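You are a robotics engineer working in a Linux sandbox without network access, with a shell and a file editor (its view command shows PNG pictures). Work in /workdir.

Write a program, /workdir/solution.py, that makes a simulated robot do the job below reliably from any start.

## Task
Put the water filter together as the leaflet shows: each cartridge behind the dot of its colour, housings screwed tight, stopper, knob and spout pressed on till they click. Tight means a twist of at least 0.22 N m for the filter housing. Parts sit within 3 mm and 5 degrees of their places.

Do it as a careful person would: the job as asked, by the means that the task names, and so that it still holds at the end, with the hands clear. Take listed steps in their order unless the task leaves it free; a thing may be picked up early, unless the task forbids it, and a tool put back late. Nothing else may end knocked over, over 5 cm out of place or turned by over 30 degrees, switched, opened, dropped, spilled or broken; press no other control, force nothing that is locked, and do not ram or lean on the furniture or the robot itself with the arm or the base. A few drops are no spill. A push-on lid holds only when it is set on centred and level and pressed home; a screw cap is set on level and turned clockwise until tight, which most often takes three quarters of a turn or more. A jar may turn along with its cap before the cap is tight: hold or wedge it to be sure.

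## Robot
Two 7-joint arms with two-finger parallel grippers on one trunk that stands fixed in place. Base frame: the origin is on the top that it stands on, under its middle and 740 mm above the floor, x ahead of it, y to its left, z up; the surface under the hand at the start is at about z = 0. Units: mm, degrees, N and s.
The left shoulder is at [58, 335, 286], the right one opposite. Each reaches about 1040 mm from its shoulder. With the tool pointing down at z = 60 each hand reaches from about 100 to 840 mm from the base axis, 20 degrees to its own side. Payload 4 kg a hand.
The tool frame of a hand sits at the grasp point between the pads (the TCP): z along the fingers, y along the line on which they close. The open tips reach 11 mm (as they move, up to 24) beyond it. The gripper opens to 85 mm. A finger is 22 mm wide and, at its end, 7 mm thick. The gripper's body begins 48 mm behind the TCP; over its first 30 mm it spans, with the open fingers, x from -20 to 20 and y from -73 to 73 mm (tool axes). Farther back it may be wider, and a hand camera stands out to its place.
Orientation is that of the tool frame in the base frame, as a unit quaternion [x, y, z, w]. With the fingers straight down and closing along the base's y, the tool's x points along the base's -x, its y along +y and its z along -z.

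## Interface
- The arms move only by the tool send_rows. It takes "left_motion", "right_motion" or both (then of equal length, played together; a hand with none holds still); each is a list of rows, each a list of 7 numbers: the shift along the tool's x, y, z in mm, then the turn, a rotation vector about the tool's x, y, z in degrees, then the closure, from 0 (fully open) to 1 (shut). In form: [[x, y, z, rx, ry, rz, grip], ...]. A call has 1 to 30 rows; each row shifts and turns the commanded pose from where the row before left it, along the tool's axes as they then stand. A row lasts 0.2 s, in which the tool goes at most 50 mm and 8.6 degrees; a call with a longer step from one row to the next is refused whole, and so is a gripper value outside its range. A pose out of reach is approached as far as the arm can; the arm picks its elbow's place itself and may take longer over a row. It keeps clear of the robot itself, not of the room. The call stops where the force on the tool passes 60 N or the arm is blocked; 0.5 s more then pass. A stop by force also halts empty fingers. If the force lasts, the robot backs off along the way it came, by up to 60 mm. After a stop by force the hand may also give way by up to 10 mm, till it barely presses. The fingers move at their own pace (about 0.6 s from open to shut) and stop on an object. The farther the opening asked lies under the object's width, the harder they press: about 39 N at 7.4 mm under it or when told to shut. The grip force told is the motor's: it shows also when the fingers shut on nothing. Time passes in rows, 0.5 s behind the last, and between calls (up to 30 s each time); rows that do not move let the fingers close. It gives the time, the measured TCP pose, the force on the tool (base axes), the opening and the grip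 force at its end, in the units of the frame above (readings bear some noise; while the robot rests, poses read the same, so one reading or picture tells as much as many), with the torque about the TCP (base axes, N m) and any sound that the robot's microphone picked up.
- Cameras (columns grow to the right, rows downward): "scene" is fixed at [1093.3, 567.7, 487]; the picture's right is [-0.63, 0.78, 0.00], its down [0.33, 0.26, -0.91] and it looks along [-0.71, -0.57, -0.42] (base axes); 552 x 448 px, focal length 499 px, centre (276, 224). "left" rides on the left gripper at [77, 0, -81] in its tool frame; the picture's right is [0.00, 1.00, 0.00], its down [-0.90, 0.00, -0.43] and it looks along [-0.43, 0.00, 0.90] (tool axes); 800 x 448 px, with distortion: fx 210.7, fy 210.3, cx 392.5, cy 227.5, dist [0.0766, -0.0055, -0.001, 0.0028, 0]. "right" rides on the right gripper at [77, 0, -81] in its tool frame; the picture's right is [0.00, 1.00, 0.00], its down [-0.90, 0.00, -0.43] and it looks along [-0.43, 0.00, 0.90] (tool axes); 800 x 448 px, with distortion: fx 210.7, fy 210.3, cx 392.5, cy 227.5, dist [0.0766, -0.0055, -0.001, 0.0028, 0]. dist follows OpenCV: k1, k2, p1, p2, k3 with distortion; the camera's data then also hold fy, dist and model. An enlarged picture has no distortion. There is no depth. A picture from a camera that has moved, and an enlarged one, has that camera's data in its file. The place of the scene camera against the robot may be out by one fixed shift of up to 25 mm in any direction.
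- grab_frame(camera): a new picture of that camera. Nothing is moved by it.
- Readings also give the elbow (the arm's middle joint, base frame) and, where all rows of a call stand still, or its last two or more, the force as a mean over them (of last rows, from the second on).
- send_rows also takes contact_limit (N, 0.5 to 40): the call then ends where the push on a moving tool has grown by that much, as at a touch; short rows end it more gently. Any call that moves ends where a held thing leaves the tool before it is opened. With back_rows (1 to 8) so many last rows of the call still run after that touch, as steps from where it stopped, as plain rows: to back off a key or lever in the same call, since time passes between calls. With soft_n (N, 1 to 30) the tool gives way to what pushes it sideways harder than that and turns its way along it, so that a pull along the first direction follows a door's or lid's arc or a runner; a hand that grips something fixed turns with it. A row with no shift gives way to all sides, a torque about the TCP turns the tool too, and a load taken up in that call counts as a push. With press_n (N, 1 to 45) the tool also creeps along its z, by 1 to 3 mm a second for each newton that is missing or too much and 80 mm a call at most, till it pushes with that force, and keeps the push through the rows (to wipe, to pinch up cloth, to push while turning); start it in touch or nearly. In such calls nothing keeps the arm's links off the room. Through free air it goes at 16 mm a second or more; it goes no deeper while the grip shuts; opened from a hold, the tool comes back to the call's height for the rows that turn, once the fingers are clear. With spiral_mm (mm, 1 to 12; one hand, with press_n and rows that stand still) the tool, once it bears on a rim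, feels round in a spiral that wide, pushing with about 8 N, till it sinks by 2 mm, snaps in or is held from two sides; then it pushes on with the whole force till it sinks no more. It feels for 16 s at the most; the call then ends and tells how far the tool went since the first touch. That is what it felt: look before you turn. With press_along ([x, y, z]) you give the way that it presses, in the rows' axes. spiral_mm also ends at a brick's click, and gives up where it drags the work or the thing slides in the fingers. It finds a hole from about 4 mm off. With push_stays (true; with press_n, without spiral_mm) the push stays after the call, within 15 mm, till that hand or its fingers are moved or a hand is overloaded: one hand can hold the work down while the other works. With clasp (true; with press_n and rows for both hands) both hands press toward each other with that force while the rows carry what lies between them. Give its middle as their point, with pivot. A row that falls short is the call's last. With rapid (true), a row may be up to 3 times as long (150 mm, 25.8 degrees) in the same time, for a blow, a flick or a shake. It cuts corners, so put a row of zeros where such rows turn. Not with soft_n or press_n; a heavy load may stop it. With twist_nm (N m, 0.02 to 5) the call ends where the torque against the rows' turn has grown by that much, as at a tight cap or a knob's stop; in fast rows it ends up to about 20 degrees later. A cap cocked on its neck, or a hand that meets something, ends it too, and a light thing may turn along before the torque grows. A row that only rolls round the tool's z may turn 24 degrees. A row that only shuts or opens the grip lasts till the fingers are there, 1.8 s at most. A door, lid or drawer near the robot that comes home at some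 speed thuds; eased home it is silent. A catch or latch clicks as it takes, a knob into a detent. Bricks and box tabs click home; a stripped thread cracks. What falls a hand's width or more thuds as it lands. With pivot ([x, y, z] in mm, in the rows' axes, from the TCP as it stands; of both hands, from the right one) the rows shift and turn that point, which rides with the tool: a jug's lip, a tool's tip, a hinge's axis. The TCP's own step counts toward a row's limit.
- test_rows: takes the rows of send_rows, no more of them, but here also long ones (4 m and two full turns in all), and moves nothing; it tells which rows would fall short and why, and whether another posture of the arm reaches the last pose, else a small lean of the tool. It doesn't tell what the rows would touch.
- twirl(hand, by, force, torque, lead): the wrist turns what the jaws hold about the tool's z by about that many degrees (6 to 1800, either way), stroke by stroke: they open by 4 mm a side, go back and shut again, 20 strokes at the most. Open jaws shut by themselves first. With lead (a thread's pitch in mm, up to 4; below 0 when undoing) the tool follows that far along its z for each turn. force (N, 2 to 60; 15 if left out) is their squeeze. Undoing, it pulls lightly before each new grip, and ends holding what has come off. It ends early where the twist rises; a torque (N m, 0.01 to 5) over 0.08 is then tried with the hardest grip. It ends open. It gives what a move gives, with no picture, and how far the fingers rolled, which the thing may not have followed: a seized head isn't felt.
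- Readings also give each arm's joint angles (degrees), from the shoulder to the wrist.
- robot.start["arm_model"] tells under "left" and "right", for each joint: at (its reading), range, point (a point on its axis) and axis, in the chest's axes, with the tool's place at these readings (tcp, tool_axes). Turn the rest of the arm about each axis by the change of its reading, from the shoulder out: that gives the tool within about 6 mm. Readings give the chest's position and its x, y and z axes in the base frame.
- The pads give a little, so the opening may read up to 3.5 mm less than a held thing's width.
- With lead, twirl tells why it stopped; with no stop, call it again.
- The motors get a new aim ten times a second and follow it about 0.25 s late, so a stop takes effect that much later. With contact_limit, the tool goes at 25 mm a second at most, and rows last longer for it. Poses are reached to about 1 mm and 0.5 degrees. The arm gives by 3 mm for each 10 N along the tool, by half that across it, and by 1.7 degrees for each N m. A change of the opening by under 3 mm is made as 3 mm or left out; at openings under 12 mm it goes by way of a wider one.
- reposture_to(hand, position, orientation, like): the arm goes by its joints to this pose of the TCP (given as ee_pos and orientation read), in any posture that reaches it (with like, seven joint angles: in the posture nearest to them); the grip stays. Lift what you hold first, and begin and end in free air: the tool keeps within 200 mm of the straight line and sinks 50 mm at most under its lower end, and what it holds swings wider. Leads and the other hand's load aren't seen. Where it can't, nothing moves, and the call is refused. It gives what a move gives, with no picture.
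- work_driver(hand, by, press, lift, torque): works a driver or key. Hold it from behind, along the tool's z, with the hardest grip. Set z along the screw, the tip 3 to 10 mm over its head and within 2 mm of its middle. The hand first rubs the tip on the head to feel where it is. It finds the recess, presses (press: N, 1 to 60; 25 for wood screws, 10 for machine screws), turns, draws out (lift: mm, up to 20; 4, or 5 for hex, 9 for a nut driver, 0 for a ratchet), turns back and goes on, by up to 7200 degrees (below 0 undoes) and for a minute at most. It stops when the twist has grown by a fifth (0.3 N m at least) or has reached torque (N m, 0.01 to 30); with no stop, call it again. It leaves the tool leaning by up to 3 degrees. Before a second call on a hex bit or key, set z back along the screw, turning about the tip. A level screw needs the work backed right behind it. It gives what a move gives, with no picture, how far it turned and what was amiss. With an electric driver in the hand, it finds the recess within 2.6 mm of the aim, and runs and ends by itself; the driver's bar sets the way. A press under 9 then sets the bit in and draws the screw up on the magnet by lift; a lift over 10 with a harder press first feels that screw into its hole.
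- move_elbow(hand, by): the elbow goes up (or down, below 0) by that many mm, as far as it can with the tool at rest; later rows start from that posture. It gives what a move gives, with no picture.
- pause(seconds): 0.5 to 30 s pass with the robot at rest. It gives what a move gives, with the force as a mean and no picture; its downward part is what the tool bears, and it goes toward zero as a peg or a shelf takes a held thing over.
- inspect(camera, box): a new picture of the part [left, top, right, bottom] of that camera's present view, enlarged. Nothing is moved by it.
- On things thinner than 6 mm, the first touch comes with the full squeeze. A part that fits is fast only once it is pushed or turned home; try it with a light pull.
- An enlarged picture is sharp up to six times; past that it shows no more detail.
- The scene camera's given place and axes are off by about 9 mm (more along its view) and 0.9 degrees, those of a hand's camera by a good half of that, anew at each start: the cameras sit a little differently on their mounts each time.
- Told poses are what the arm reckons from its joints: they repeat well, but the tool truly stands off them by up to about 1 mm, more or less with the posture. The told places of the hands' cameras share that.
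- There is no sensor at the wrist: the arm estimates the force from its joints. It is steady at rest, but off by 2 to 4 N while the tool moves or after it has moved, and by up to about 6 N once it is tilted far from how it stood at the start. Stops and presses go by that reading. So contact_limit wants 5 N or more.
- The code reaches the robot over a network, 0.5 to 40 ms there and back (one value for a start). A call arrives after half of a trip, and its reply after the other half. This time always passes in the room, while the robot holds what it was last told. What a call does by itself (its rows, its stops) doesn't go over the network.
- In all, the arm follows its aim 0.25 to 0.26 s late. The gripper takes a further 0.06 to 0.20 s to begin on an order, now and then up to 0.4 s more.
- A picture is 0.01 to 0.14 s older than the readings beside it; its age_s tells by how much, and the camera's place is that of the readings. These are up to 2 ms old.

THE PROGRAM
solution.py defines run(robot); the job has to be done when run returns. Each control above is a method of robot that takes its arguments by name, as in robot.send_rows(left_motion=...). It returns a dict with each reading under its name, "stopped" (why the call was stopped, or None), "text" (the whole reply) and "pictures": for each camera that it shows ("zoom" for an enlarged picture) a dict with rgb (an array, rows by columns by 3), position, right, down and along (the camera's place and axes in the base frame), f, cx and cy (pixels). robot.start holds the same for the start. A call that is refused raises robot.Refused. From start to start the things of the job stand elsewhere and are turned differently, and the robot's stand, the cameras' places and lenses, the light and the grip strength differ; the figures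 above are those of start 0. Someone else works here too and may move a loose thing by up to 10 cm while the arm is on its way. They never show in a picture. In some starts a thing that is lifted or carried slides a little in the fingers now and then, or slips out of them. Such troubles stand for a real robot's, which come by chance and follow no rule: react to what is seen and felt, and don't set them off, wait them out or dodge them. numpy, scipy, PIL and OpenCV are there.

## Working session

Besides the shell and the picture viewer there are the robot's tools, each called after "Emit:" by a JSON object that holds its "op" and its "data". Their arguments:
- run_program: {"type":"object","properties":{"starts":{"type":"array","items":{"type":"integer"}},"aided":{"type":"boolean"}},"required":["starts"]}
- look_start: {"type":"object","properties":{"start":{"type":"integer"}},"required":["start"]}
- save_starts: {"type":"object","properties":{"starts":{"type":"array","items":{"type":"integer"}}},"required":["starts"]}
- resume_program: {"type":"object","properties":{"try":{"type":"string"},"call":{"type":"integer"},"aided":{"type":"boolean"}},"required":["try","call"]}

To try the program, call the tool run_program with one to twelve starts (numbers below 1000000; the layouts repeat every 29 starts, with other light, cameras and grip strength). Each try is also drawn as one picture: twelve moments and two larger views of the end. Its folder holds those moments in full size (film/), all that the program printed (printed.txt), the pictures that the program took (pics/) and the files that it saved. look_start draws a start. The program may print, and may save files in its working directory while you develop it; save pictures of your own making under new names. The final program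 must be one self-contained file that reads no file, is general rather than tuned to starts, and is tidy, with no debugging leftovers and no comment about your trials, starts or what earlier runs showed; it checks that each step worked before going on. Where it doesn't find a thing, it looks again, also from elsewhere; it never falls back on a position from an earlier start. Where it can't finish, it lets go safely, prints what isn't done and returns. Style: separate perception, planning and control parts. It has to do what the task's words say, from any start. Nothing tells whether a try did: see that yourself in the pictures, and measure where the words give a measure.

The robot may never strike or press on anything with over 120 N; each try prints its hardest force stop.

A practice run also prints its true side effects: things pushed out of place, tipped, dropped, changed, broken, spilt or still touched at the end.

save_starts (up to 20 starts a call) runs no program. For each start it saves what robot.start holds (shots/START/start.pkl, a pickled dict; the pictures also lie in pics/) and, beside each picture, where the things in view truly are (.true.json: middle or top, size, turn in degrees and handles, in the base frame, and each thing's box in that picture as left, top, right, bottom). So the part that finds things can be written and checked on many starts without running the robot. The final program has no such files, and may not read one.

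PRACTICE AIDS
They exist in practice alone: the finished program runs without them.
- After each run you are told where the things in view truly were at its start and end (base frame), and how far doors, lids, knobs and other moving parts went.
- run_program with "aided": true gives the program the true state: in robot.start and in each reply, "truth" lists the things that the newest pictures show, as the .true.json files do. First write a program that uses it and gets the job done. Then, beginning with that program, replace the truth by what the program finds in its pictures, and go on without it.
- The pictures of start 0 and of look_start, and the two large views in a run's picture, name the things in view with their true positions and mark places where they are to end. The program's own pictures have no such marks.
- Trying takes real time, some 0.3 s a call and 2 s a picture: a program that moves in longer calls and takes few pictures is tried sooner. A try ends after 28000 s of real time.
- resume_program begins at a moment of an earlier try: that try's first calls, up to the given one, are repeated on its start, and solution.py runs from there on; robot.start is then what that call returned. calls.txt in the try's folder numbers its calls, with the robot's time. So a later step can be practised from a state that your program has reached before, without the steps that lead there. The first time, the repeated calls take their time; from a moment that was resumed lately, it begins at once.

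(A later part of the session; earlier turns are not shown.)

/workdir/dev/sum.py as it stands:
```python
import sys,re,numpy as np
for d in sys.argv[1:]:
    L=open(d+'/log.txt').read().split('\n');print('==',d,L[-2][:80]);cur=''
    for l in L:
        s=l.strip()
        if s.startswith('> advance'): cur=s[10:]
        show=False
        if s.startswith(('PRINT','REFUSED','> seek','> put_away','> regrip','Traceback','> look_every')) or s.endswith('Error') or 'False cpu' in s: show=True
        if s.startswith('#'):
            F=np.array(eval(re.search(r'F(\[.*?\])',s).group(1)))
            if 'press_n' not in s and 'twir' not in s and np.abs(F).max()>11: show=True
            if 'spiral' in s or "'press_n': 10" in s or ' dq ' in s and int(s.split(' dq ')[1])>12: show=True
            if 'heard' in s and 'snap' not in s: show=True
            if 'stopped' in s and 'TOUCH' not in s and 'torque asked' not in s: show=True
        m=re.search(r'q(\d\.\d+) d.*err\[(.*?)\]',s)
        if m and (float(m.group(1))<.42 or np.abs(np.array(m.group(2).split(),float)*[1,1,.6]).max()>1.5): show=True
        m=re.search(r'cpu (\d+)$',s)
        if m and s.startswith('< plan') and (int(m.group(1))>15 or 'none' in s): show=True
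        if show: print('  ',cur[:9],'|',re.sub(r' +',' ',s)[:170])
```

Emit:
{"op": "run_program", "data": {"starts": [212,213,214,215,216,217,218]}}

```text
start 212: the program ran to its end; ended at 1112 s after 554 calls; force stops 0; side effects: wf housing2 on the floor; picture: runs/046_start212/film.png
truly, at the start (base frame, mm): sealing ring middle [750.0, 130.0, 19.0], turned 178.0 degrees; white cartridge middle [703.0, 32.0, 44.0], turned 175.0 degrees; sealing ring middle [672.0, 133.0, 19.0], turned 178.0 degrees; black cartridge middle [779.0, -67.0, 44.0], turned 173.0 degrees; sealing ring middle [594.0, 136.0, 19.0], turned 178.0 degrees; orange cartridge middle [816.0, 22.0, 44.0], turned 158.0 degrees; filter housing middle [219.0, 97.0, 62.0], turned 174.0 degrees; filter housing middle [269.0, -42.0, 62.0], turned 163.0 degrees; filter housing middle [113.0, 40.0, 27.0], turned -103.0 degrees; filter spout middle [317.0, 98.0, 73.0], turned 177.0 degrees; drain stopper middle [404.0, 93.0, 25.0], turned 177.0 degrees; tap knob middle [488.0, 130.0, 11.0], turned -168.0 degrees; filter leaflet middle [420.0, -254.0, 133.0], turned 168.0 degrees; small block middle [369.0, 95.0, 11.0], turned 177.0 degrees; ribbed board middle [672.0, 133.0, 9.0], turned 178.0 degrees
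truly, at the end (base frame, mm): sealing ring middle [436.0, -50.0, 32.0], turned 148.0 degrees; white cartridge middle [615.0, -49.0, 88.0], turned 161.0 degrees; sealing ring middle [526.0, -50.0, 32.0], turned 169.0 degrees; black cartridge middle [525.0, -50.0, 88.0], turned 157.0 degrees; sealing ring middle [616.0, -50.0, 32.0], turned 161.0 degrees; orange cartridge middle [435.0, -50.0, 88.0], turned 67.0 degrees; filter housing middle [525.0, -50.0, 96.0], turned -173.0 degrees; filter housing middle [615.0, -50.0, 96.0], turned 137.0 degrees; filter spout middle [317.0, 99.0, 73.0], turned 177.0 degrees; drain stopper middle [570.0, 8.0, 34.0], turned 162.0 degrees; tap knob middle [365.0, 1.0, 41.0], turned -168.0 degrees
housing behind the black dot: the housing slipped out of the fingers
housing behind the orange dot: the housing slipped out of the fingers
Stopped: a housing is nowhere to be seen
Not done: housing behind the orange dot, spout.

start 213: the program ran to its end; ended at 1159 s after 578 calls; force stops 0; side effects: none; picture: runs/046_start213/film.png
truly, at the start (base frame, mm): sealing ring middle [714.0, 150.0, 19.0], turned -171.0 degrees; white cartridge middle [750.0, 12.0, 44.0], turned 179.0 degrees; sealing ring middle [637.0, 139.0, 19.0], turned -171.0 degrees; black cartridge middle [711.0, -66.0, 44.0], turned 155.0 degrees; sealing ring middle [560.0, 127.0, 19.0], turned -171.0 degrees; orange cartridge middle [823.0, -110.0, 44.0], turned -16.0 degrees; filter housing middle [281.0, 82.0, 62.0], turned 178.0 degrees; filter housing middle [250.0, -18.0, 62.0], turned 167.0 degrees; filter housing middle [87.0, -98.0, 27.0], turned -98.0 degrees; filter spout middle [299.0, 159.0, 11.0], turned 175.0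 degrees; drain stopper middle [435.0, 157.0, 25.0], turned 178.0 degrees; tap knob middle [418.0, 80.0, 11.0], turned 88.0 degrees; filter leaflet middle [487.0, -261.0, 133.0], turned 167.0 degrees; small block middle [400.0, 158.0, 11.0], turned 178.0 degrees; ribbed board middle [637.0, 139.0, 9.0], turned -171.0 degrees
truly, at the end (base frame, mm): sealing ring middle [434.0, -50.0, 32.0], turned -178.0 degrees; white cartridge middle [615.0, -51.0, 88.0], turned -26.0 degrees; black cartridge middle [525.0, -51.0, 88.0], turned 140.0 degrees; orange cartridge middle [436.0, -50.0, 88.0], turned -91.0 degrees; filter housing middle [615.0, -50.0, 96.0], turned 131.0 degrees; filter housing middle [525.0, -50.0, 96.0], turned 134.0 degrees; filter housing middle [435.0, -50.0, 96.0], turned -76.0 degrees; filter spout middle [348.0, -63.0, 81.0], turned 179.0 degrees; drain stopper middle [570.0, 8.0, 34.0], turned 146.0 degrees; tap knob middle [365.0, 1.0, 41.0], turned 89.0 degrees
white cartridge: the white cartridge slipped out of the fingers
housing behind the orange dot: the housing is not where it was
The filter is put together.

start 214: the program ran to its end; ended at 974 s after 504 calls; force stops 0; side effects: none; picture: runs/046_start214/film.png
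truly, at the start (base frame, mm): sealing ring middle [722.0, 181.0, 19.0], turned 178.0 degrees; white cartridge middle [710.0, 81.0, 44.0], turned -170.0 degrees; sealing ring middle [644.0, 183.0, 19.0], turned 178.0 degrees; black cartridge middle [838.0, -46.0, 44.0], turned 31.0 degrees; sealing ring middle [566.0, 186.0, 19.0], turned 178.0 degrees; orange cartridge middle [817.0, 110.0, 44.0], turned -93.0 degrees; filter housing middle [322.0, 10.0, 27.0], turned -44.0 degrees; filter housing middle [300.0, -73.0, 62.0], turned 175.0 degrees; filter housing middle [199.0, -17.0, 62.0], turned 163.0 degrees; filter spout middle [334.0, 86.0, 21.0], turned 42.0 degrees; drain stopper middle [445.0, 100.0, 25.0], turned 180.0 degrees; tap knob middle [550.0, 75.0, 11.0], turned 64.0 degrees; filter leaflet middle [441.0, -235.0, 133.0], turned 176.0 degrees; small block middle [410.0, 100.0, 11.0], turned 180.0 degrees; ribbed board middle [644.0, 183.0, 9.0], turned 178.0 degrees
truly, at the end (base frame, mm): white cartridge middle [666.0, -50.0, 88.0], turned 175.0 degrees; black cartridge middle [575.0, -50.0, 88.0], turned 16.0 degrees; orange cartridge middle [485.0, -51.0, 88.0], turned -152.0 degrees; filter housing middle [485.0, -50.0, 96.0], turned -90.0 degrees; filter housing middle [665.0, -50.0, 96.0], turned -97.0 degrees; filter housing middle [575.0, -50.0, 96.0], turned 97.0 degrees; filter spout middle [398.0, -63.0, 81.0], turned 180.0 degrees; drain stopper middle [620.0, 8.0, 34.0], turned 163.0 degrees; tap knob middle [415.0, 1.0, 41.0], turned 64.0 degrees
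The filter is put together.

start 215: the program ran to its end; ended at 866 s after 453 calls; force stops 0; side effects: none; picture: runs/046_start215/film.png
truly, at the start (base frame, mm): sealing ring middle [719.0, 155.0, 19.0], turned -174.0 degrees; white cartridge middle [749.0, -56.0, 44.0], turned 154.0 degrees; sealing ring middle [641.0, 147.0, 19.0], turned -174.0 degrees; black cartridge middle [738.0, -150.0, 44.0], turned -41.0 degrees; sealing ring middle [563.0, 139.0, 19.0], turned -174.0 degrees; orange cartridge middle [881.0, -33.0, 44.0], turned -159.0 degrees; filter housing middle [322.0, 73.0, 62.0], turned -163.0 degrees; filter housing middle [248.0, -107.0, 62.0], turned 171.0 degrees; filter housing middle [228.0, 34.0, 62.0], turned -177.0 degrees; filter spout middle [332.0, 155.0, 19.0], turned 39.0 degrees; drain stopper middle [443.0, 194.0, 25.0], turned -163.0 degrees; tap knob middle [443.0, 87.0, 11.0], turned 36.0 degrees; filter leaflet middle [438.0, -273.0, 133.0], turned -178.0 degrees; small block middle [409.0, 183.0, 11.0], turned -163.0 degrees; ribbed board middle [641.0, 147.0, 9.0], turned -174.0 degrees
truly, at the end (base frame, mm): sealing ring middle [435.0, -50.0, 32.0], turned 174.0 degrees; white cartridge middle [615.0, -50.0, 88.0], turned 155.0 degrees; sealing ring middle [525.0, -49.0, 32.0], turned 159.0 degrees; black cartridge middle [526.0, -50.0, 88.0], turned -56.0 degrees; sealing ring middle [615.0, -51.0, 32.0], turned 164.0 degrees; orange cartridge middle [435.0, -50.0, 88.0], turned 111.0 degrees; filter housing middle [615.0, -50.0, 96.0], turned 168.0 degrees; filter housing middle [525.0, -50.0, 96.0], turned 141.0 degrees; filter housing middle [435.0, -50.0, 96.0], turned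 148.0 degrees; filter spout middle [348.0, -63.0, 81.0], turned -180.0 degrees; drain stopper middle [570.0, 8.0, 34.0], turned 167.0 degrees; tap knob middle [365.0, 1.0, 41.0], turned 36.0 degrees
The filter is put together.

start 216: the program ran to its end; ended at 964 s after 489 calls; force stops 0; side effects: none; picture: runs/046_start216/film.png
truly, at the start (base frame, mm): sealing ring middle [180.0, 218.0, 19.0], turned -81.0 degrees; white cartridge middle [313.0, 242.0, 44.0], turned -109.0 degrees; sealing ring middle [192.0, 140.0, 19.0], turned -81.0 degrees; black cartridge middle [397.0, 207.0, 44.0], turned -73.0 degrees; sealing ring middle [204.0, 63.0, 19.0], turned -81.0 degrees; orange cartridge middle [317.0, 313.0, 44.0], turned -122.0 degrees; filter housing middle [304.0, -235.0, 62.0], turned -79.0 degrees; filter housing middle [389.0, -243.0, 27.0], turned 92.0 degrees; filter housing middle [274.0, -379.0, 27.0], turned 30.0 degrees; filter spout middle [128.0, -169.0, 73.0], turned -76.0 degrees; tap knob middle [230.0, -62.0, 11.0], turned -106.0 degrees; filter leaflet middle [533.0, -128.0, 133.0], turned -91.0 degrees; ribbed board middle [192.0, 140.0, 9.0], turned -81.0 degrees
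truly, at the end (base frame, mm): sealing ring middle [351.0, -65.0, 32.0], turned -120.0 degrees; white cartridge middle [350.0, 115.0, 88.0], turned -124.0 degrees; sealing ring middle [349.0, 25.0, 32.0], turned -123.0 degrees; black cartridge middle [350.0, 25.0, 88.0], turned -73.0 degrees; sealing ring middle [350.0, 115.0, 32.0], turned -53.0 degrees; orange cartridge middle [349.0, -65.0, 88.0], turned -108.0 degrees; filter housing middle [350.0, 115.0, 96.0], turned -52.0 degrees; filter housing middle [350.0, -65.0, 96.0], turned 115.0 degrees; filter housing middle [350.0, 25.0, 96.0], turned 58.0 degrees; filter spout middle [363.0, -152.0, 81.0], turned -89.0 degrees; drain stopper middle [292.0, 70.0, 34.0], turned -16.0 degrees; tap knob middle [299.0, -135.0, 41.0], turned -136.0 degrees
The filter is put together.

start 217: the program ran to its end; ended at 1420 s after 710 calls; force stops 0; side effects: none; picture: runs/046_start217/film.png
truly, at the start (base frame, mm): sealing ring middle [731.0, 168.0, 19.0], turned -173.0 degrees; white cartridge middle [722.0, -31.0, 44.0], turned 170.0 degrees; sealing ring middle [654.0, 158.0, 19.0], turned -173.0 degrees; black cartridge middle [753.0, -134.0, 44.0], turned -165.0 degrees; sealing ring middle [576.0, 149.0, 19.0], turned -173.0 degrees; orange cartridge middle [833.0, -3.0, 44.0], turned -161.0 degrees; filter housing middle [223.0, 18.0, 62.0], turned -148.0 degrees; filter housing middle [234.0, -150.0, 62.0], turned -175.0 degrees; filter housing middle [77.0, -127.0, 27.0], turned 55.0 degrees; filter spout middle [405.0, 181.0, 73.0], turned -178.0 degrees; drain stopper middle [492.0, 184.0, 25.0], turned -178.0 degrees; tap knob middle [439.0, 100.0, 11.0], turned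 149.0 degrees; small block middle [457.0, 183.0, 11.0], turned -178.0 degrees; filter leaflet middle [498.0, -300.0, 133.0], turned 176.0 degrees; ribbed board middle [654.0, 158.0, 9.0], turned -173.0 degrees
truly, at the end (base frame, mm): sealing ring middle [435.0, -50.0, 32.0], turned 174.0 degrees; white cartridge middle [615.0, -51.0, 88.0], turned 171.0 degrees; sealing ring middle [525.0, -51.0, 32.0], turned 165.0 degrees; black cartridge middle [525.0, -50.0, 88.0], turned -180.0 degrees; sealing ring middle [615.0, -51.0, 32.0], turned 169.0 degrees; orange cartridge middle [436.0, -50.0, 88.0], turned 89.0 degrees; filter housing middle [435.0, -50.0, 96.0], turned 7.0 degrees; filter housing middle [615.0, -50.0, 96.0], turned -44.0 degrees; filter housing middle [525.0, -50.0, 96.0], turned 8.0 degrees; filter spout middle [348.0, -63.0, 81.0], turned 179.0 degrees; drain stopper middle [570.0, 8.0, 34.0], turned 166.0 degrees; tap knob middle [365.0, 1.0, 41.0], turned 149.0 degrees
housing behind the black dot: the housing slipped out of the fingers
housing behind the black dot: the housing is a little off where it was
housing behind the black dot: the housing does not go down into its place
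housing behind the black dot: the housing was met by the fingers too early
The filter is put together.

start 218: the program ran to its end; ended at 948 s after 491 calls; force stops 0; side effects: none; picture: runs/046_start218/film.png
truly, at the start (base frame, mm): sealing ring middle [731.0, 113.0, 19.0], turned 177.0 degrees; white cartridge middle [777.0, -55.0, 44.0], turned 155.0 degrees; sealing ring middle [653.0, 117.0, 19.0], turned 177.0 degrees; black cartridge middle [708.0, -82.0, 44.0], turned -100.0 degrees; sealing ring middle [576.0, 120.0, 19.0], turned 177.0 degrees; orange cartridge middle [798.0, 30.0, 44.0], turned 34.0 degrees; filter housing middle [228.0, 42.0, 27.0], turned 114.0 degrees; filter housing middle [239.0, -80.0, 62.0], turned 158.0 degrees; filter housing middle [108.0, -91.0, 27.0], turned -64.0 degrees; filter spout middle [335.0, 104.0, 73.0], turned -147.0 degrees; drain stopper middle [408.0, 152.0, 25.0], turned -147.0 degrees; tap knob middle [500.0, 95.0, 11.0], turned 147.0 degrees; filter leaflet middle [409.0, -283.0, 133.0], turned -169.0 degrees; small block middle [378.0, 133.0, 11.0], turned -147.0 degrees; ribbed board middle [653.0, 117.0, 9.0], turned 177.0 degrees
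truly, at the end (base frame, mm): sealing ring middle [435.0, -49.0, 32.0], turned 164.0 degrees; white cartridge middle [615.0, -51.0, 88.0], turned 155.0 degrees; black cartridge middle [525.0, -51.0, 88.0], turned -115.0 degrees; orange cartridge middle [436.0, -50.0, 88.0], turned -55.0 degrees; filter housing middle [435.0, -50.0, 96.0], turned -64.0 degrees; filter housing middle [615.0, -50.0, 96.0], turned 110.0 degrees; filter housing middle [525.0, -50.0, 96.0], turned -63.0 degrees; filter spout middle [348.0, -64.0, 81.0], turned -178.0 degrees; drain stopper middle [570.0, 8.0, 34.0], turned -177.0 degrees; tap knob middle [365.0, 1.0, 41.0], turned 147.0 degrees
The filter is put together.
```

```bash
cd /workdir && python3 dev/sum.py runs/046_start212 runs/046_start217 | cut -c1-200 | head -120
```

```text
== runs/046_start212 END cpu 265
   housing b | #356 590s repo r [218.1, 96.1, 305.1] F[-0.9, -0.4, 0.9] w0.0 stopped (right hand): the held thing left the tool {'heard': 'thud', 'stopped (right hand)': 'the held thing
   housing b | PRINT housing behind the black dot: the housing slipped out of the fingers
   housing b | > put_away
   housing b | > seek housing
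   housing b | < plan none cpu 0
   housing b | < plan none cpu 4
   housing b | < plan none cpu 0
   housing b | < plan none cpu 0
   housing b | < plan none cpu 0
   housing b | < plan none cpu 0
   housing b | < plan none cpu 0
   housing b | < plan none cpu 0
   housing b | < plan none cpu 0
   housing b | < plan none cpu 0
   housing b | < plan none cpu 0
   housing b | < plan none cpu 0
   housing b | < plan none cpu 0
   housing b | < plan none cpu 0
   housing b | < plan none cpu 0
   housing b | < plan none cpu 0
   housing b | < plan none cpu 0
   housing b | < plan none cpu 0
   housing b | < plan none cpu 0
   housing b | < plan none cpu 0
   housing b | < plan none cpu 0
   housing b | < plan none cpu 0
   housing b | < plan none cpu 4
   housing b | > regrip housing left
   housing b | < plan none cpu 0
   housing b | > regrip housing left
   housing b | PRINT housing behind the orange dot: the housing slipped out of the fingers
   housing b | > put_away
   housing b | > seek housing
   housing b | #461 848s send l [142.3, -66.7, 224.4] F[-1.2, -0.8, -0.7] w85.3 {'heard': 'thud'}
   housing b | #463 855s repo l [244.0, -7.7, 223.9] F[-2.5, -1.2, 1.2] w85.3 {'heard': 'thud, thud, thud'} [31, 20, -40, 103, 15, 62, -76]
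   housing b | > look_everywhere
   housing b | > look_everywhere
   housing b | > look_everywhere
   housing b | PRINT Stopped: a housing is nowhere to be seen
   housing b | > put_away
   housing b | PRINT Not done: housing behind the orange dot, spout.
== runs/046_start217 END cpu 264
   orange ca | #296 455s send l [438.8, -48.0, 144.5] F[-0.2, 2.8, 8.3] w35.6 {'press_n': 10, 'soft_n': 3}
   orange ca | #297 460s send l [435.1, -47.9, 129.5] F[0.7, 1.3, 1.9] w35.6 {'press_n': 10, 'spiral_mm': 5} stopped in row 3 (left hand): it sank and bears again, or is held from two s
   housing b | #365 622s repo l [222.7, 16.6, 257.3] F[-1.3, 1.1, 0.8] w10.1 stopped (left hand): the held thing left the tool {'heard': 'thud', 'stopped (left hand)': 'the held thing l
   housing b | PRINT housing behind the black dot: the housing slipped out of the fingers
   housing b | > put_away
   housing b | > seek housing
   housing b | > look_everywhere
   housing b | < plan none cpu 0
   housing b | < plan none cpu 0
   housing b | > regrip housing left
   housing b | < plan none cpu 0
   housing b | > regrip housing left
   housing b | PRINT housing behind the black dot: the housing is a little off where it was
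   housing b | > put_away
   housing b | PRINT housing behind the black dot: the housing does not go down into its place
   housing b | > put_away
   housing b | PRINT housing behind the black dot: the housing was met by the fingers too early
   housing b | > put_away
   housing b | > seek housing
   housing b | < plan none cpu 0
   housing b | < plan none cpu 6
   housing b | < plan none cpu 0
   housing b | < plan none cpu 0
   housing b | < plan none cpu 0
   housing b | < plan none cpu 0
   housing b | < plan none cpu 0
   housing b | < plan none cpu 0
   housing b | < plan none cpu 0
   housing b | < plan none cpu 0
   housing b | < plan none cpu 0
   housing b | < plan none cpu 0
   housing b | < plan none cpu 0
   housing b | < plan none cpu 0
   housing b | < plan none cpu 0
   housing b | < plan none cpu 0
   housing b | < plan none cpu 0
   housing b | < plan none cpu 0
   housing b | < plan none cpu 0
   housing b | < plan none cpu 0
   housing b | < plan none cpu 0
   housing b | < plan none cpu 0
   housing b | < plan none cpu 6
   housing b | > regrip housing right
   housing b | < plan none cpu 0
   housing b | > regrip housing right
   housing b | REFUSED reposture_to it found no way there; nothing moved
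   spout | > put_away
   spout | PRINT The filter is put together.
```

View /workdir/runs/046_start212/film.png

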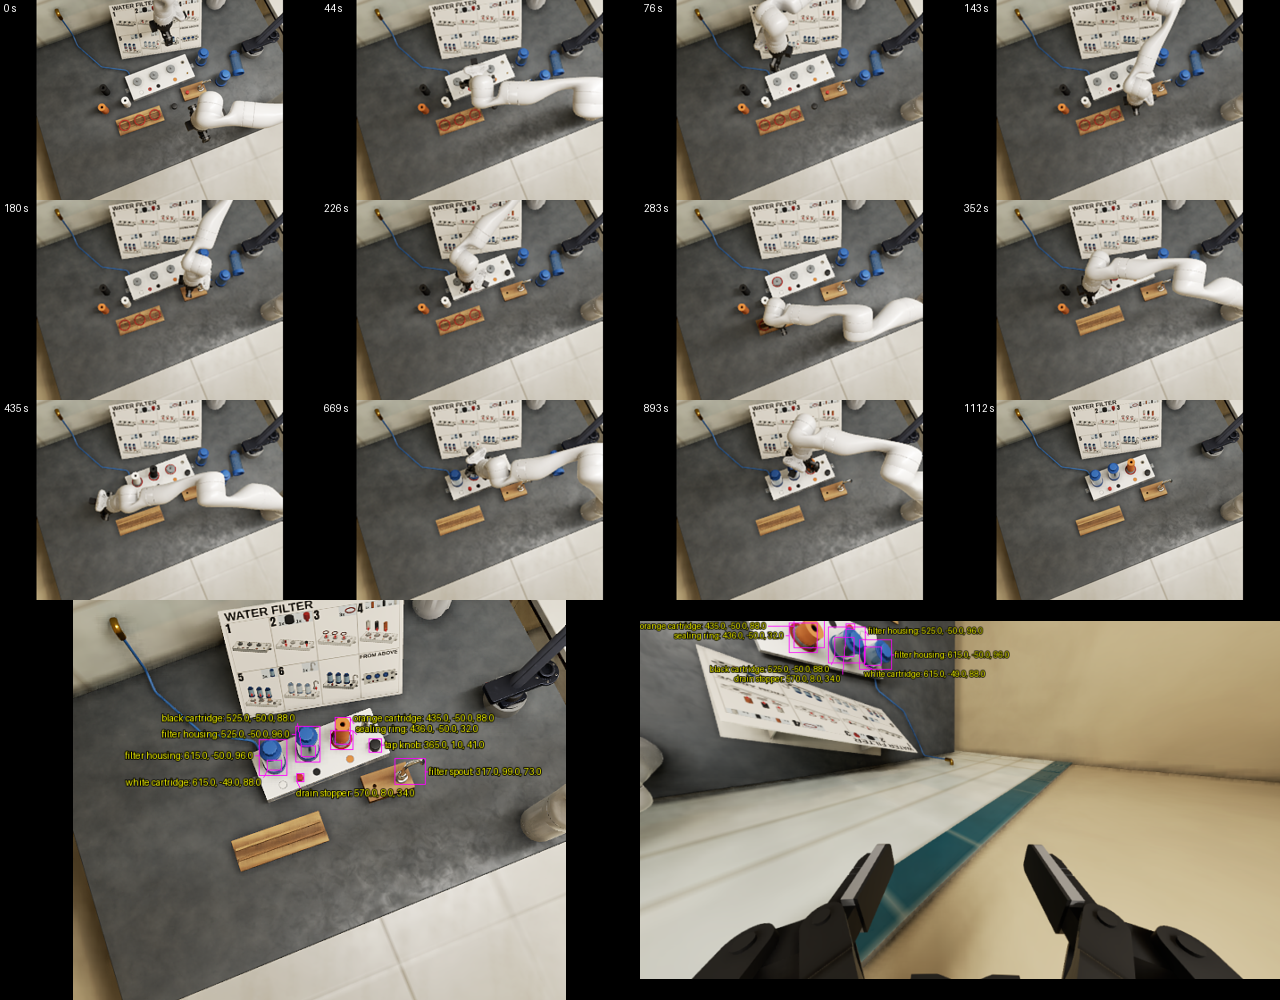

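```bash
cd /workdir && awk '/#42[5-9] /{f=1} f{print} /#466 /{exit}' runs/046_start212/log.txt | grep -v "< plan none\|> plan" | sed 's/  */ /g' | cut -c1-230 | head -130
```

```text
 #426 790s send l [138.9, 40.2, 125.1] F[-1.9, -1.4, 1.2] w68.7 
 #427 795s send l [120.0, 46.3, 51.9] F[-1.3, -0.7, 2.1] w68.7 {'contact_limit': 8.0} 
 #428 797s send l [115.3, 46.5, 36.3] F[-1.2, -1.8, 2.1] w68.7 {'contact_limit': 8.0} 
 #429 798s send l [113.1, 47.4, 29.1] F[-1.1, -1.5, 1.7] w68.7 {'contact_limit': 8.0} 
 fit079 housing v1 q0.64 d[ 0.1 -0.6 0.8] r[-0.3 0. -0.2] 
 fit080 housing v2 q0.68 d[-0.1 0.2 -0.4] r[ 0.3 -0. 0.1] 
 #431 800s send l [113.3, 47.4, 29.3] F[-0.6, -1.3, 2.4] w52.4 
 #432 800s send l [113.3, 47.3, 29.3] F[-0.8, -1.6, 1.6] w52.4 
 > lift
 #433 803s send l [118.3, 46.1, 41.9] F[-1.5, -1.1, -2.3] w52.4 {'contact_limit': 8.0} 
 #434 804s send l [148.1, 47.2, 112.8] F[-2.6, -1.4, -1.8] w52.4 
 < lift True cpu 0
 > carry
 #435 806s repo l [190.1, 15.7, 71.0] F[-1.6, 0.6, 1.2] w52.4 [50, 30, -24, 124, 25, 32, 27] 
 #436 806s send l [188.5, 16.1, 73.2] F[-0.8, -0.3, 0.3] w52.4 
 > lower
 fit081 housing v1 q0.58 d[-0. 0.1 0.3] r[-0. -0. 0.] 
 fit082 housing v1 q0.58 d[-0. 0.1 0.3] r[-0. -0. 0.] 
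 #438 808s send l [189.2, 15.2, 72.4] F[-1.3, 0.3, 0.8] w52.4 
 #439 809s send l [189.2, 16.1, 51.7] F[-0.8, -0.4, 1.2] w52.4 {'contact_limit': 8.0} 
 #440 810s send l [189.4, 15.8, 38.2] F[-1.4, -1.8, 0.8] w52.4 {'contact_limit': 8.0} 
 #441 812s send l [188.9, 15.3, 29.6] F[-0.3, -0.2, 4.1] w52.4 {'contact_limit': 8.0} 
 > let_go
 #442 813s send l [188.8, 15.4, 28.5] F[-0.6, -1.4, 1.7] w62.6 
 #443 814s send l [188.8, 14.6, 40.0] F[0.3, -0.6, -0.9] w62.6 
 #444 815s send l [187.6, 14.5, 99.2] F[-1.6, -0.2, -0.8] w62.6 
< advance cpu 19
STATE 444
> advance housing behind the orange dot
 < plan left cost 2 gripcost 0 z[0.0, 0.0, -1.0] open 68.6 in[-0. -0. 70.] lift[ 0. 0. 40.] q[ 42. 17. -31. 116. 12. 49. 25.] to [434.9 -48.9 40.1] cpu 1
 < plan right cost 4 gripcost 0 z[0.0, 0.0, -1.0] open 68.6 in[-0. -0. 70.] lift[ 0. 0. 40.] q[ 64. 36. -24. 85. 16. 62. 104.] to [434.9 -48.9 40.1] cpu 2
 < plan right cost 9 gripcost 0 z[0.0, 0.0, -1.0] open 68.6 in[ -0. -0. 120.] lift[ 0. 0. 120.] q[ 65. 40. -45. 75. 28. 76. 145.] to [434.9 -48.9 40.1] cpu 2
 < plan right cost 8 gripcost 0 z[0.0, 0.0, -1.0] open 68.6 in[-0. -0. 70.] lift[ 0. 0. 40.] q[ 77. 46. -0. 62. 0. 72. -62.] to [434.9 -48.9 40.1] cpu 2
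 < plan left cost 2 gripcost 0 z[0.0, 0.0, -1.0] open 68.6 in[-0. -0. 70.] lift[ 0. 0. 40.] q[ 54. 27. -32. 103. 17. 55. 28.] to [434.9 -48.9 40.1] cpu 1
 < plan left cost 14 gripcost 11 z[-0.97, 0.0, -0.26] open 68.6 in[ -9.8 -16.9 67.2] lift[ 0. 0. 40.] q[ 66. 36. -23. 106. 27. 57. 16.] to [159.3 165.3 0.1] cpu 2
 > regrip housing left
 > take housing
 #445 826s send l [187.8, 14.4, 98.6] F[-1.4, -0.1, -0.9] w69.4 
 #446 828s repo l [166.2, -24.7, 94.7] F[0.1, -0.2, 0.1] w69.4 [66, 36, -23, 106, 27, 57, 16] 
 #447 829s send l [166.3, -24.7, 95.5] F[-0.3, -0.2, 0.0] w69.4 
 fit083 housing v1 q0.74 d[-0.2 -0.3 0.9] r[ 0.2 -0. -0.1] 
 #450 830s send l [165.8, -23.4, 94.3] F[-0.2, -1.2, 0.2] w69.4 
 #451 833s send l [171.7, -13.8, 49.9] F[-1.8, -0.5, 2.7] w69.4 {'contact_limit': 8.0} 
 #452 834s send l [174.4, -8.9, 35.4] F[-2.0, -0.2, 2.1] w69.4 {'contact_limit': 8.0} 
 #453 835s send l [175.1, -7.6, 26.8] F[-1.5, -0.2, 2.3] w69.4 {'contact_limit': 8.0} 
 fit084 housing v1 q0.57 d[ 0.1 0.1 -0.4] r[-0.4 -0. 0. ] 
 fit085 housing v2 q0.66 d[-0. 0.2 0. ] r[ 0. 0. -0.1] 
 #455 837s send l [175.0, -8.0, 27.1] F[-1.7, 0.1, 2.8] w52.4 
 #456 838s send l [175.0, -8.0, 27.1] F[-1.8, 0.1, 2.4] w52.4 
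 > lift
 #457 841s send l [175.3, -8.1, 40.3] F[-1.8, -1.1, -0.7] w52.4 {'contact_limit': 8.0} 
 #458 842s send l [175.3, -8.1, 67.9] F[-1.9, 0.5, 0.7] w42.8 
PRINT housing behind the orange dot: the housing slipped out of the fingers
> put_away
 > back_off
 #459 846s send l [164.9, -25.2, 135.7] F[-1.3, -1.1, -3.3] w42.8 {'contact_limit': 20} 
STATE 459
> advance housing behind the orange dot
 > seek housing
 #460 847s repo l [142.2, -66.6, 225.2] F[-1.0, -0.2, -2.2] w42.8 [55, 21, -32, 100, 12, 62, 30] 
 #461 848s send l [142.3, -66.7, 224.4] F[-1.2, -0.8, -0.7] w85.3 {'heard': 'thud'} 
 #463 855s repo l [244.0, -7.7, 223.9] F[-2.5, -1.2, 1.2] w85.3 {'heard': 'thud, thud, thud'} [31, 20, -40, 103, 15, 62, -76] 
 #464 855s send l [243.9, -7.9, 224.0] F[-2.3, -1.0, 1.2] w85.3 
 guesses housing [[(0.41, 0.41, [25.0, -186.0, 62.0], 154), (0.21, 0.0, [49.0, -183.0, 63.0], 147), (0.2, 0.0, [36.0, -184.0, 70.0], 33), (0.15, 0.0, [35.0, -192.0, 28.0], 91)], [(0.39, 0.39, [461.0, -41.0, 77.0], 72), (0.27, 0.0,
 truth []
 #466 862s repo l [93.3, -128.7, 227.8] F[-0.2, -1.1, 0.2] w85.3 [52, 24, -34, 98, 1, 53, -124] 
```

```bash
cd /workdir && n=$(grep -n "housing is a little off" runs/046_start217/log.txt | head -1 | cut -d: -f1); tail -n +$((n-45)) runs/046_start217/log.txt | grep -v "< plan\|> plan\|guesses\|STATE" | sed 's/  */ /g' | cut -c1-190 | head -125
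```

```text
 #493 977s send l [-0.5, -118.0, 43.4] F[-1.6, 0.7, 1.0] w69.1 {'contact_limit': 8.0} 
 #494 978s send l [4.8, -112.4, 29.5] F[-0.2, -1.3, 1.2] w69.1 {'contact_limit': 8.0} 
 #495 980s send l [7.2, -108.2, 23.4] F[0.3, -2.8, 0.8] w69.1 {'contact_limit': 8.0} 
 fit091 housing v1 q0.39 d[-0.7 2.2 -0.3] r[-2.6 -0. -2.6] 
 fit092 housing v2 q0.29 d[ 1.1 -0.3 -0.6] r[ 1.5 -0. 1.9] 
 #497 981s send l [7.1, -110.5, 24.5] F[0.6, -2.7, 0.8] w69.1 {'contact_limit': 8.0} 
 #498 982s send l [6.9, -110.7, 24.5] F[0.5, -2.7, 0.9] w51.7 
 #499 983s send l [6.9, -110.7, 24.5] F[0.4, -2.7, 1.7] w51.7 
 > lift
 #500 986s send l [4.8, -115.3, 36.8] F[-0.9, -2.2, -0.8] w51.7 {'contact_limit': 8.0} 
 #501 987s send l [-10.0, -140.1, 108.7] F[-0.9, -0.2, 0.0] w51.7 
 < lift True cpu 0
 > carry
 #502 992s repo l [-156.1, -66.3, 245.8] F[-1.4, 0.1, -1.6] w51.7 [94, 49, -41, 60, 11, 103, -3] 
 #503 997s repo l [197.3, -108.9, 503.2] F[0.9, 0.8, -1.7] w51.7 [55, -14, -16, 104, 2, 37, 39] 
 #504 1001s repo l [206.6, -7.0, 197.5] F[-0.8, 0.5, 0.6] w51.7 [42, 21, -27, 105, 5, 60, 94] 
 #505 1005s repo l [131.5, 164.2, 122.2] F[-0.6, 0.4, 1.6] w51.7 [30, 56, -37, 107, 9, 84, 149] 
 #506 1006s send l [131.6, 163.1, 123.3] F[-0.8, 1.0, 0.9] w51.7 
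 > lower
 fit093 housing v1 q0.35 d[-0. 0.4 1.6] r[-0. -0. -0.] 
 fit094 housing v1 q0.19 d[ 0. 0. -2.8] r[-0. 0. -0.] 
 fit095 housing v1 q0.45 d[ 1.4 0.1 -1.3] r[-1.1 0.3 -0.1] 
 #508 1007s send l [129.2, 164.4, 124.3] F[0.3, 0.5, 0.2] w51.7 
 #509 1008s send l [129.9, 165.1, 104.7] F[0.4, 1.4, -1.0] w51.7 {'contact_limit': 8.0} 
 #510 1009s send l [130.4, 163.7, 90.5] F[0.3, -0.8, -0.6] w51.7 {'contact_limit': 8.0} 
 #511 1010s send l [129.7, 163.4, 89.5] F[0.6, -0.5, 1.4] w51.7 {'contact_limit': 8.0} stopped in row 3 (left hand): TOUCH 
 > let_go
 #512 1012s send l [129.7, 163.5, 89.4] F[0.2, 0.1, 0.6] w61.6 
 #513 1013s send l [137.2, 155.9, 96.0] F[1.1, -1.4, 1.3] w61.6 
 #514 1014s send l [172.4, 121.3, 124.4] F[1.1, -0.2, 1.0] w61.6 
 < regrip cpu 6
< advance cpu 28
> advance housing behind the black dot
 #515 1018s repo l [403.4, 145.1, 389.4] F[-0.8, -1.1, 1.9] w61.6 [15, 17, -19, 72, 5, 99, 148] 
 #516 1021s repo l [251.8, 328.2, 753.1] F[-0.4, 0.1, -0.7] w61.6 [0, -25, 0, 50, 0, 105, 148] 
 > take housing
 #517 1022s send r [252.1, -329.0, 753.0] F[-1.9, 0.2, 2.6] w68.8 
 #518 1024s repo r [460.2, -311.0, 403.7] F[-0.6, -1.2, 0.2] w68.8 [3, 12, 0, 75, 0, 93, 136] 
 #519 1027s repo r [410.2, -26.7, 287.8] F[0.6, -1.4, 0.8] w68.8 [35, 24, -12, 81, 8, 77, 133] 
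 #520 1029s repo r [130.5, 164.2, 174.8] F[0.1, -1.1, 1.5] w68.8 [67, 35, -25, 86, 16, 62, 130] 
 #521 1030s send r [131.2, 164.0, 175.1] F[0.2, -1.2, 1.7] w68.8 
 fit096 housing v1 q0.29 d[10.4 1.2 0.1] r[-0.1 -0. -0. ] 
PRINT housing behind the black dot: the housing is a little off where it was
> put_away
 > back_off
> advance housing behind the black dot
 > take housing
 #524 1032s send r [131.2, 164.0, 174.9] F[0.1, -1.1, 1.5] w61.6 
 #525 1033s repo r [141.0, 166.6, 175.1] F[-2.1, -0.9, 1.4] w61.6 [64, 36, -27, 86, 17, 63, 130] 
 #526 1034s send r [141.0, 166.5, 174.9] F[-2.2, -1.0, 1.4] w61.6 
 fit097 housing v1 q0.29 d[ 0.3 -0.1 0. ] r[-0. -0. 0.] 
 #529 1035s send r [140.8, 165.0, 175.8] F[-1.6, -0.1, 1.4] w61.6 
 #530 1038s send r [141.5, 164.8, 128.7] F[-0.4, -0.6, 0.6] w61.6 {'contact_limit': 8.0} 
 #531 1039s send r [140.8, 165.3, 113.9] F[-1.2, -0.3, 0.8] w61.6 {'contact_limit': 8.0} 
 #532 1040s send r [140.8, 165.2, 104.6] F[-1.3, 0.5, 1.7] w61.6 {'contact_limit': 8.0} 
 fit098 housing v1 q0.30 d[-0.3 -0.3 -0. ] r[ 0. -0. -0.] 
 fit099 housing v2 q0.29 d[0.2 0.2 0. ] r[-0. -0. -0.] 
 #534 1043s send r [140.8, 165.4, 105.1] F[-0.7, 0.0, 1.6] w54.4 
 #535 1043s send r [140.8, 165.4, 105.1] F[-0.8, 0.0, 1.6] w54.4 
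 > lift
 #536 1046s send r [141.0, 165.8, 119.5] F[-0.8, -1.1, -1.7] w54.4 {'contact_limit': 8.0} 
 #537 1047s send r [140.9, 165.6, 145.3] F[-0.3, -0.2, -0.2] w54.4 
 < lift True cpu 0
 > carry
 #538 1050s repo r [526.1, -51.3, 315.1] F[0.3, 0.8, -0.4] w54.4 [31, 33, 0, 59, 0, 87, 134] 
 #539 1051s repo r [526.1, -50.7, 265.1] F[-0.3, 0.4, 0.0] w54.4 [31, 34, 0, 67, 0, 79, 134] 
 #540 1052s send r [524.8, -49.1, 264.8] F[-0.8, 0.6, 0.0] w54.4 
 > lower
 fit100 housing v1 q0.18 d[-0. 0. -0.5] r[-0. -0. -0.] 
 fit101 housing v1 q0.18 d[-0. 0. -0.6] r[-0. -0. -0.] 
 fit102 housing v1 q0.48 d[ 7.3 -0.5 -4.1] r[-0.2 -4.8 -0.1] 
 #542 1053s send r [522.0, -49.0, 269.9] F[-0.7, 0.5, -1.7] w54.4 
 #543 1054s send r [522.4, -49.3, 261.2] F[-0.8, 0.1, -0.1] w54.4 {'contact_limit': 8.0} 
 #544 1055s send r [522.3, -48.9, 247.6] F[-0.3, 0.2, -0.3] w54.4 {'contact_limit': 8.0} 
 #545 1056s send r [522.9, -49.0, 237.9] F[-1.2, 0.4, 1.1] w54.4 {'contact_limit': 8.0} stopped in row 5 (right hand): TOUCH 
 #546 1058s send r [522.3, -49.2, 269.6] F[0.6, 0.9, -1.8] w54.4 
 fit103 housing v1 q0.43 d[-0. 0. 0.1] r[-0. 0. 0.] 
 fit104 housing v1 q0.43 d[-0. 0. 0.1] r[-0. -0. 0.] 
 fit105 housing v1 q0.44 d[-0.1 0.1 0.3] r[-0.1 -0. 0.1] 
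 #548 1059s send r [522.6, -48.2, 269.0] F[0.7, 0.4, -0.7] w54.4 
 #549 1060s send r [521.8, -49.7, 261.6] F[0.7, 1.1, -0.4] w54.4 {'contact_limit': 8.0} 
 #550 1061s send r [522.0, -48.3, 247.1] F[1.1, 0.7, -1.3] w54.4 {'contact_limit': 8.0} 
 #551 1062s send r [522.9, -48.2, 238.0] F[0.5, -0.8, 1.1] w54.4 {'contact_limit': 8.0} stopped in row 4 (right hand): TOUCH 
 #552 1064s send r [522.3, -48.7, 268.9] F[-1.0, -0.5, -1.5] w54.4 
 fit106 housing v1 q0.42 d[-0. 0. -0.1] r[ 0. -0. -0.] 
 fit107 housing v1 q0.42 d[-0. 0. -0.1] r[-0. -0. -0.] 
 fit108 housing v1 q0.43 d[-0.2 0. 0.1] r[ 0. -0.1 -0. ] 
 #554 1065s send r [522.4, -48.7, 269.3] F[-0.9, 0.1, -1.1] w54.4 
 #555 1066s send r [522.8, -48.7, 261.4] F[-1.1, -0.5, 0.7] w54.4 {'contact_limit': 8.0} 
 #556 1067s send r [522.4, -48.3, 248.2] F[-0.8, 0.0, 0.1] w54.4 {'contact_limit': 8.0} 
 #557 1068s send r [522.5, -48.5, 238.0] F[-0.5, -0.2, 1.0] w54.4 {'contact_limit': 8.0} stopped in row 5 (right hand): TOUCH 
 #558 1070s send r [521.8, -48.9, 269.6] F[0.2, -1.5, -1.1] w54.4 
PRINT housing behind the black dot: the housing does not go down into its place
> put_away
 #559 1071s send r [522.1, -48.5, 276.5] F[-0.7, -1.0, -1.4] w54.4 {'contact_limit': 15} 
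 > carry
 #560 1073s repo r [141.1, 166.1, 255.1] F[-0.3, -0.2, -0.8] w54.4 [65, 31, -26, 77, 14, 75, 130] 
 #561 1075s repo r [141.2, 165.6, 144.3] F[0.2, 1.5, -0.2] w54.4 [66, 38, -24, 88, 17, 58, 130] 
 #562 1076s send r [138.7, 163.6, 150.6] F[-0.2, 0.6, -0.4] w54.4 
 > lower
 fit109 housing v1 q0.41 d[-0. 0. 0.] r[-0. 0. -0.] 
 fit110 housing v1 q0.41 d[-0. 0. 0.] r[-0. 0. -0.] 
 fit111 housing v1 q0.45 d[-0.5 0.3 0.4] r[-0. 0.2 -0. ] 
 #564 1077s send r [138.3, 163.5, 149.4] F[0.5, 0.1, -0.2] w54.4 
 #565 1078s send r [139.7, 163.1, 129.5] F[1.2, -0.5, -0.2] w54.4 {'contact_limit': 8.0} 
 #566 1080s send r [138.1, 164.1, 115.8] F[-0.1, -0.9, 0.1] w54.4 {'contact_limit': 8.0} 
 #567 1081s send r [138.6, 163.5, 105.7] F[-0.4, 0.6, 4.5] w54.4 {'contact_limit': 8.0} 
 > let_go
 #568 1083s send r [138.6, 163.6, 104.6] F[-0.5, 1.3, 0.6] w61.6 
 #569 1084s send r [138.6, 163.4, 116.2] F[-0.9, -0.1, -0.5] w61.6 
 #570 1085s send r [138.9, 164.1, 174.9] F[-0.3, 0.1, -0.2] w61.6 
 > back_off
> advance housing behind the black dot
 > take housing
 #571 1087s send r [138.6, 164.1, 174.1] F[-0.2, 0.2, -0.1] w48.8 
 #572 1088s repo r [141.4, 166.1, 204.8] F[0.5, -0.7, -0.1] w48.8 [65, 34, -25, 83, 15, 67, 132] 
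 #573 1089s send r [141.1, 165.9, 204.8] F[0.3, -0.5, -0.3] w48.8 
 fit112 housing v1 q0.32 d[-0.9 -1.8 0.6] r[ 0. 0.1 -0. ] 
 #576 1090s send r [140.3, 163.5, 205.6] F[-0.2, -1.0, -0.9] w48.8 
 #577 1093s send r [140.2, 163.5, 160.2] F[-0.8, -0.6, 0.7] w48.8 {'contact_limit': 8.0} 
 #578 1094s send r [140.7, 164.1, 145.6] F[-0.7, -1.6, 4.0] w48.8 {'contact_limit': 8.0} 
 #579 1095s send r [140.9, 164.4, 145.7] F[-0.8, -1.3, 1.7] w48.8 {'contact_limit': 8.0} stopped in row 3 (right hand): TOUCH 
PRINT housing behind the black dot: the housing was met by the fingers too early
> put_away
 > back_off
```

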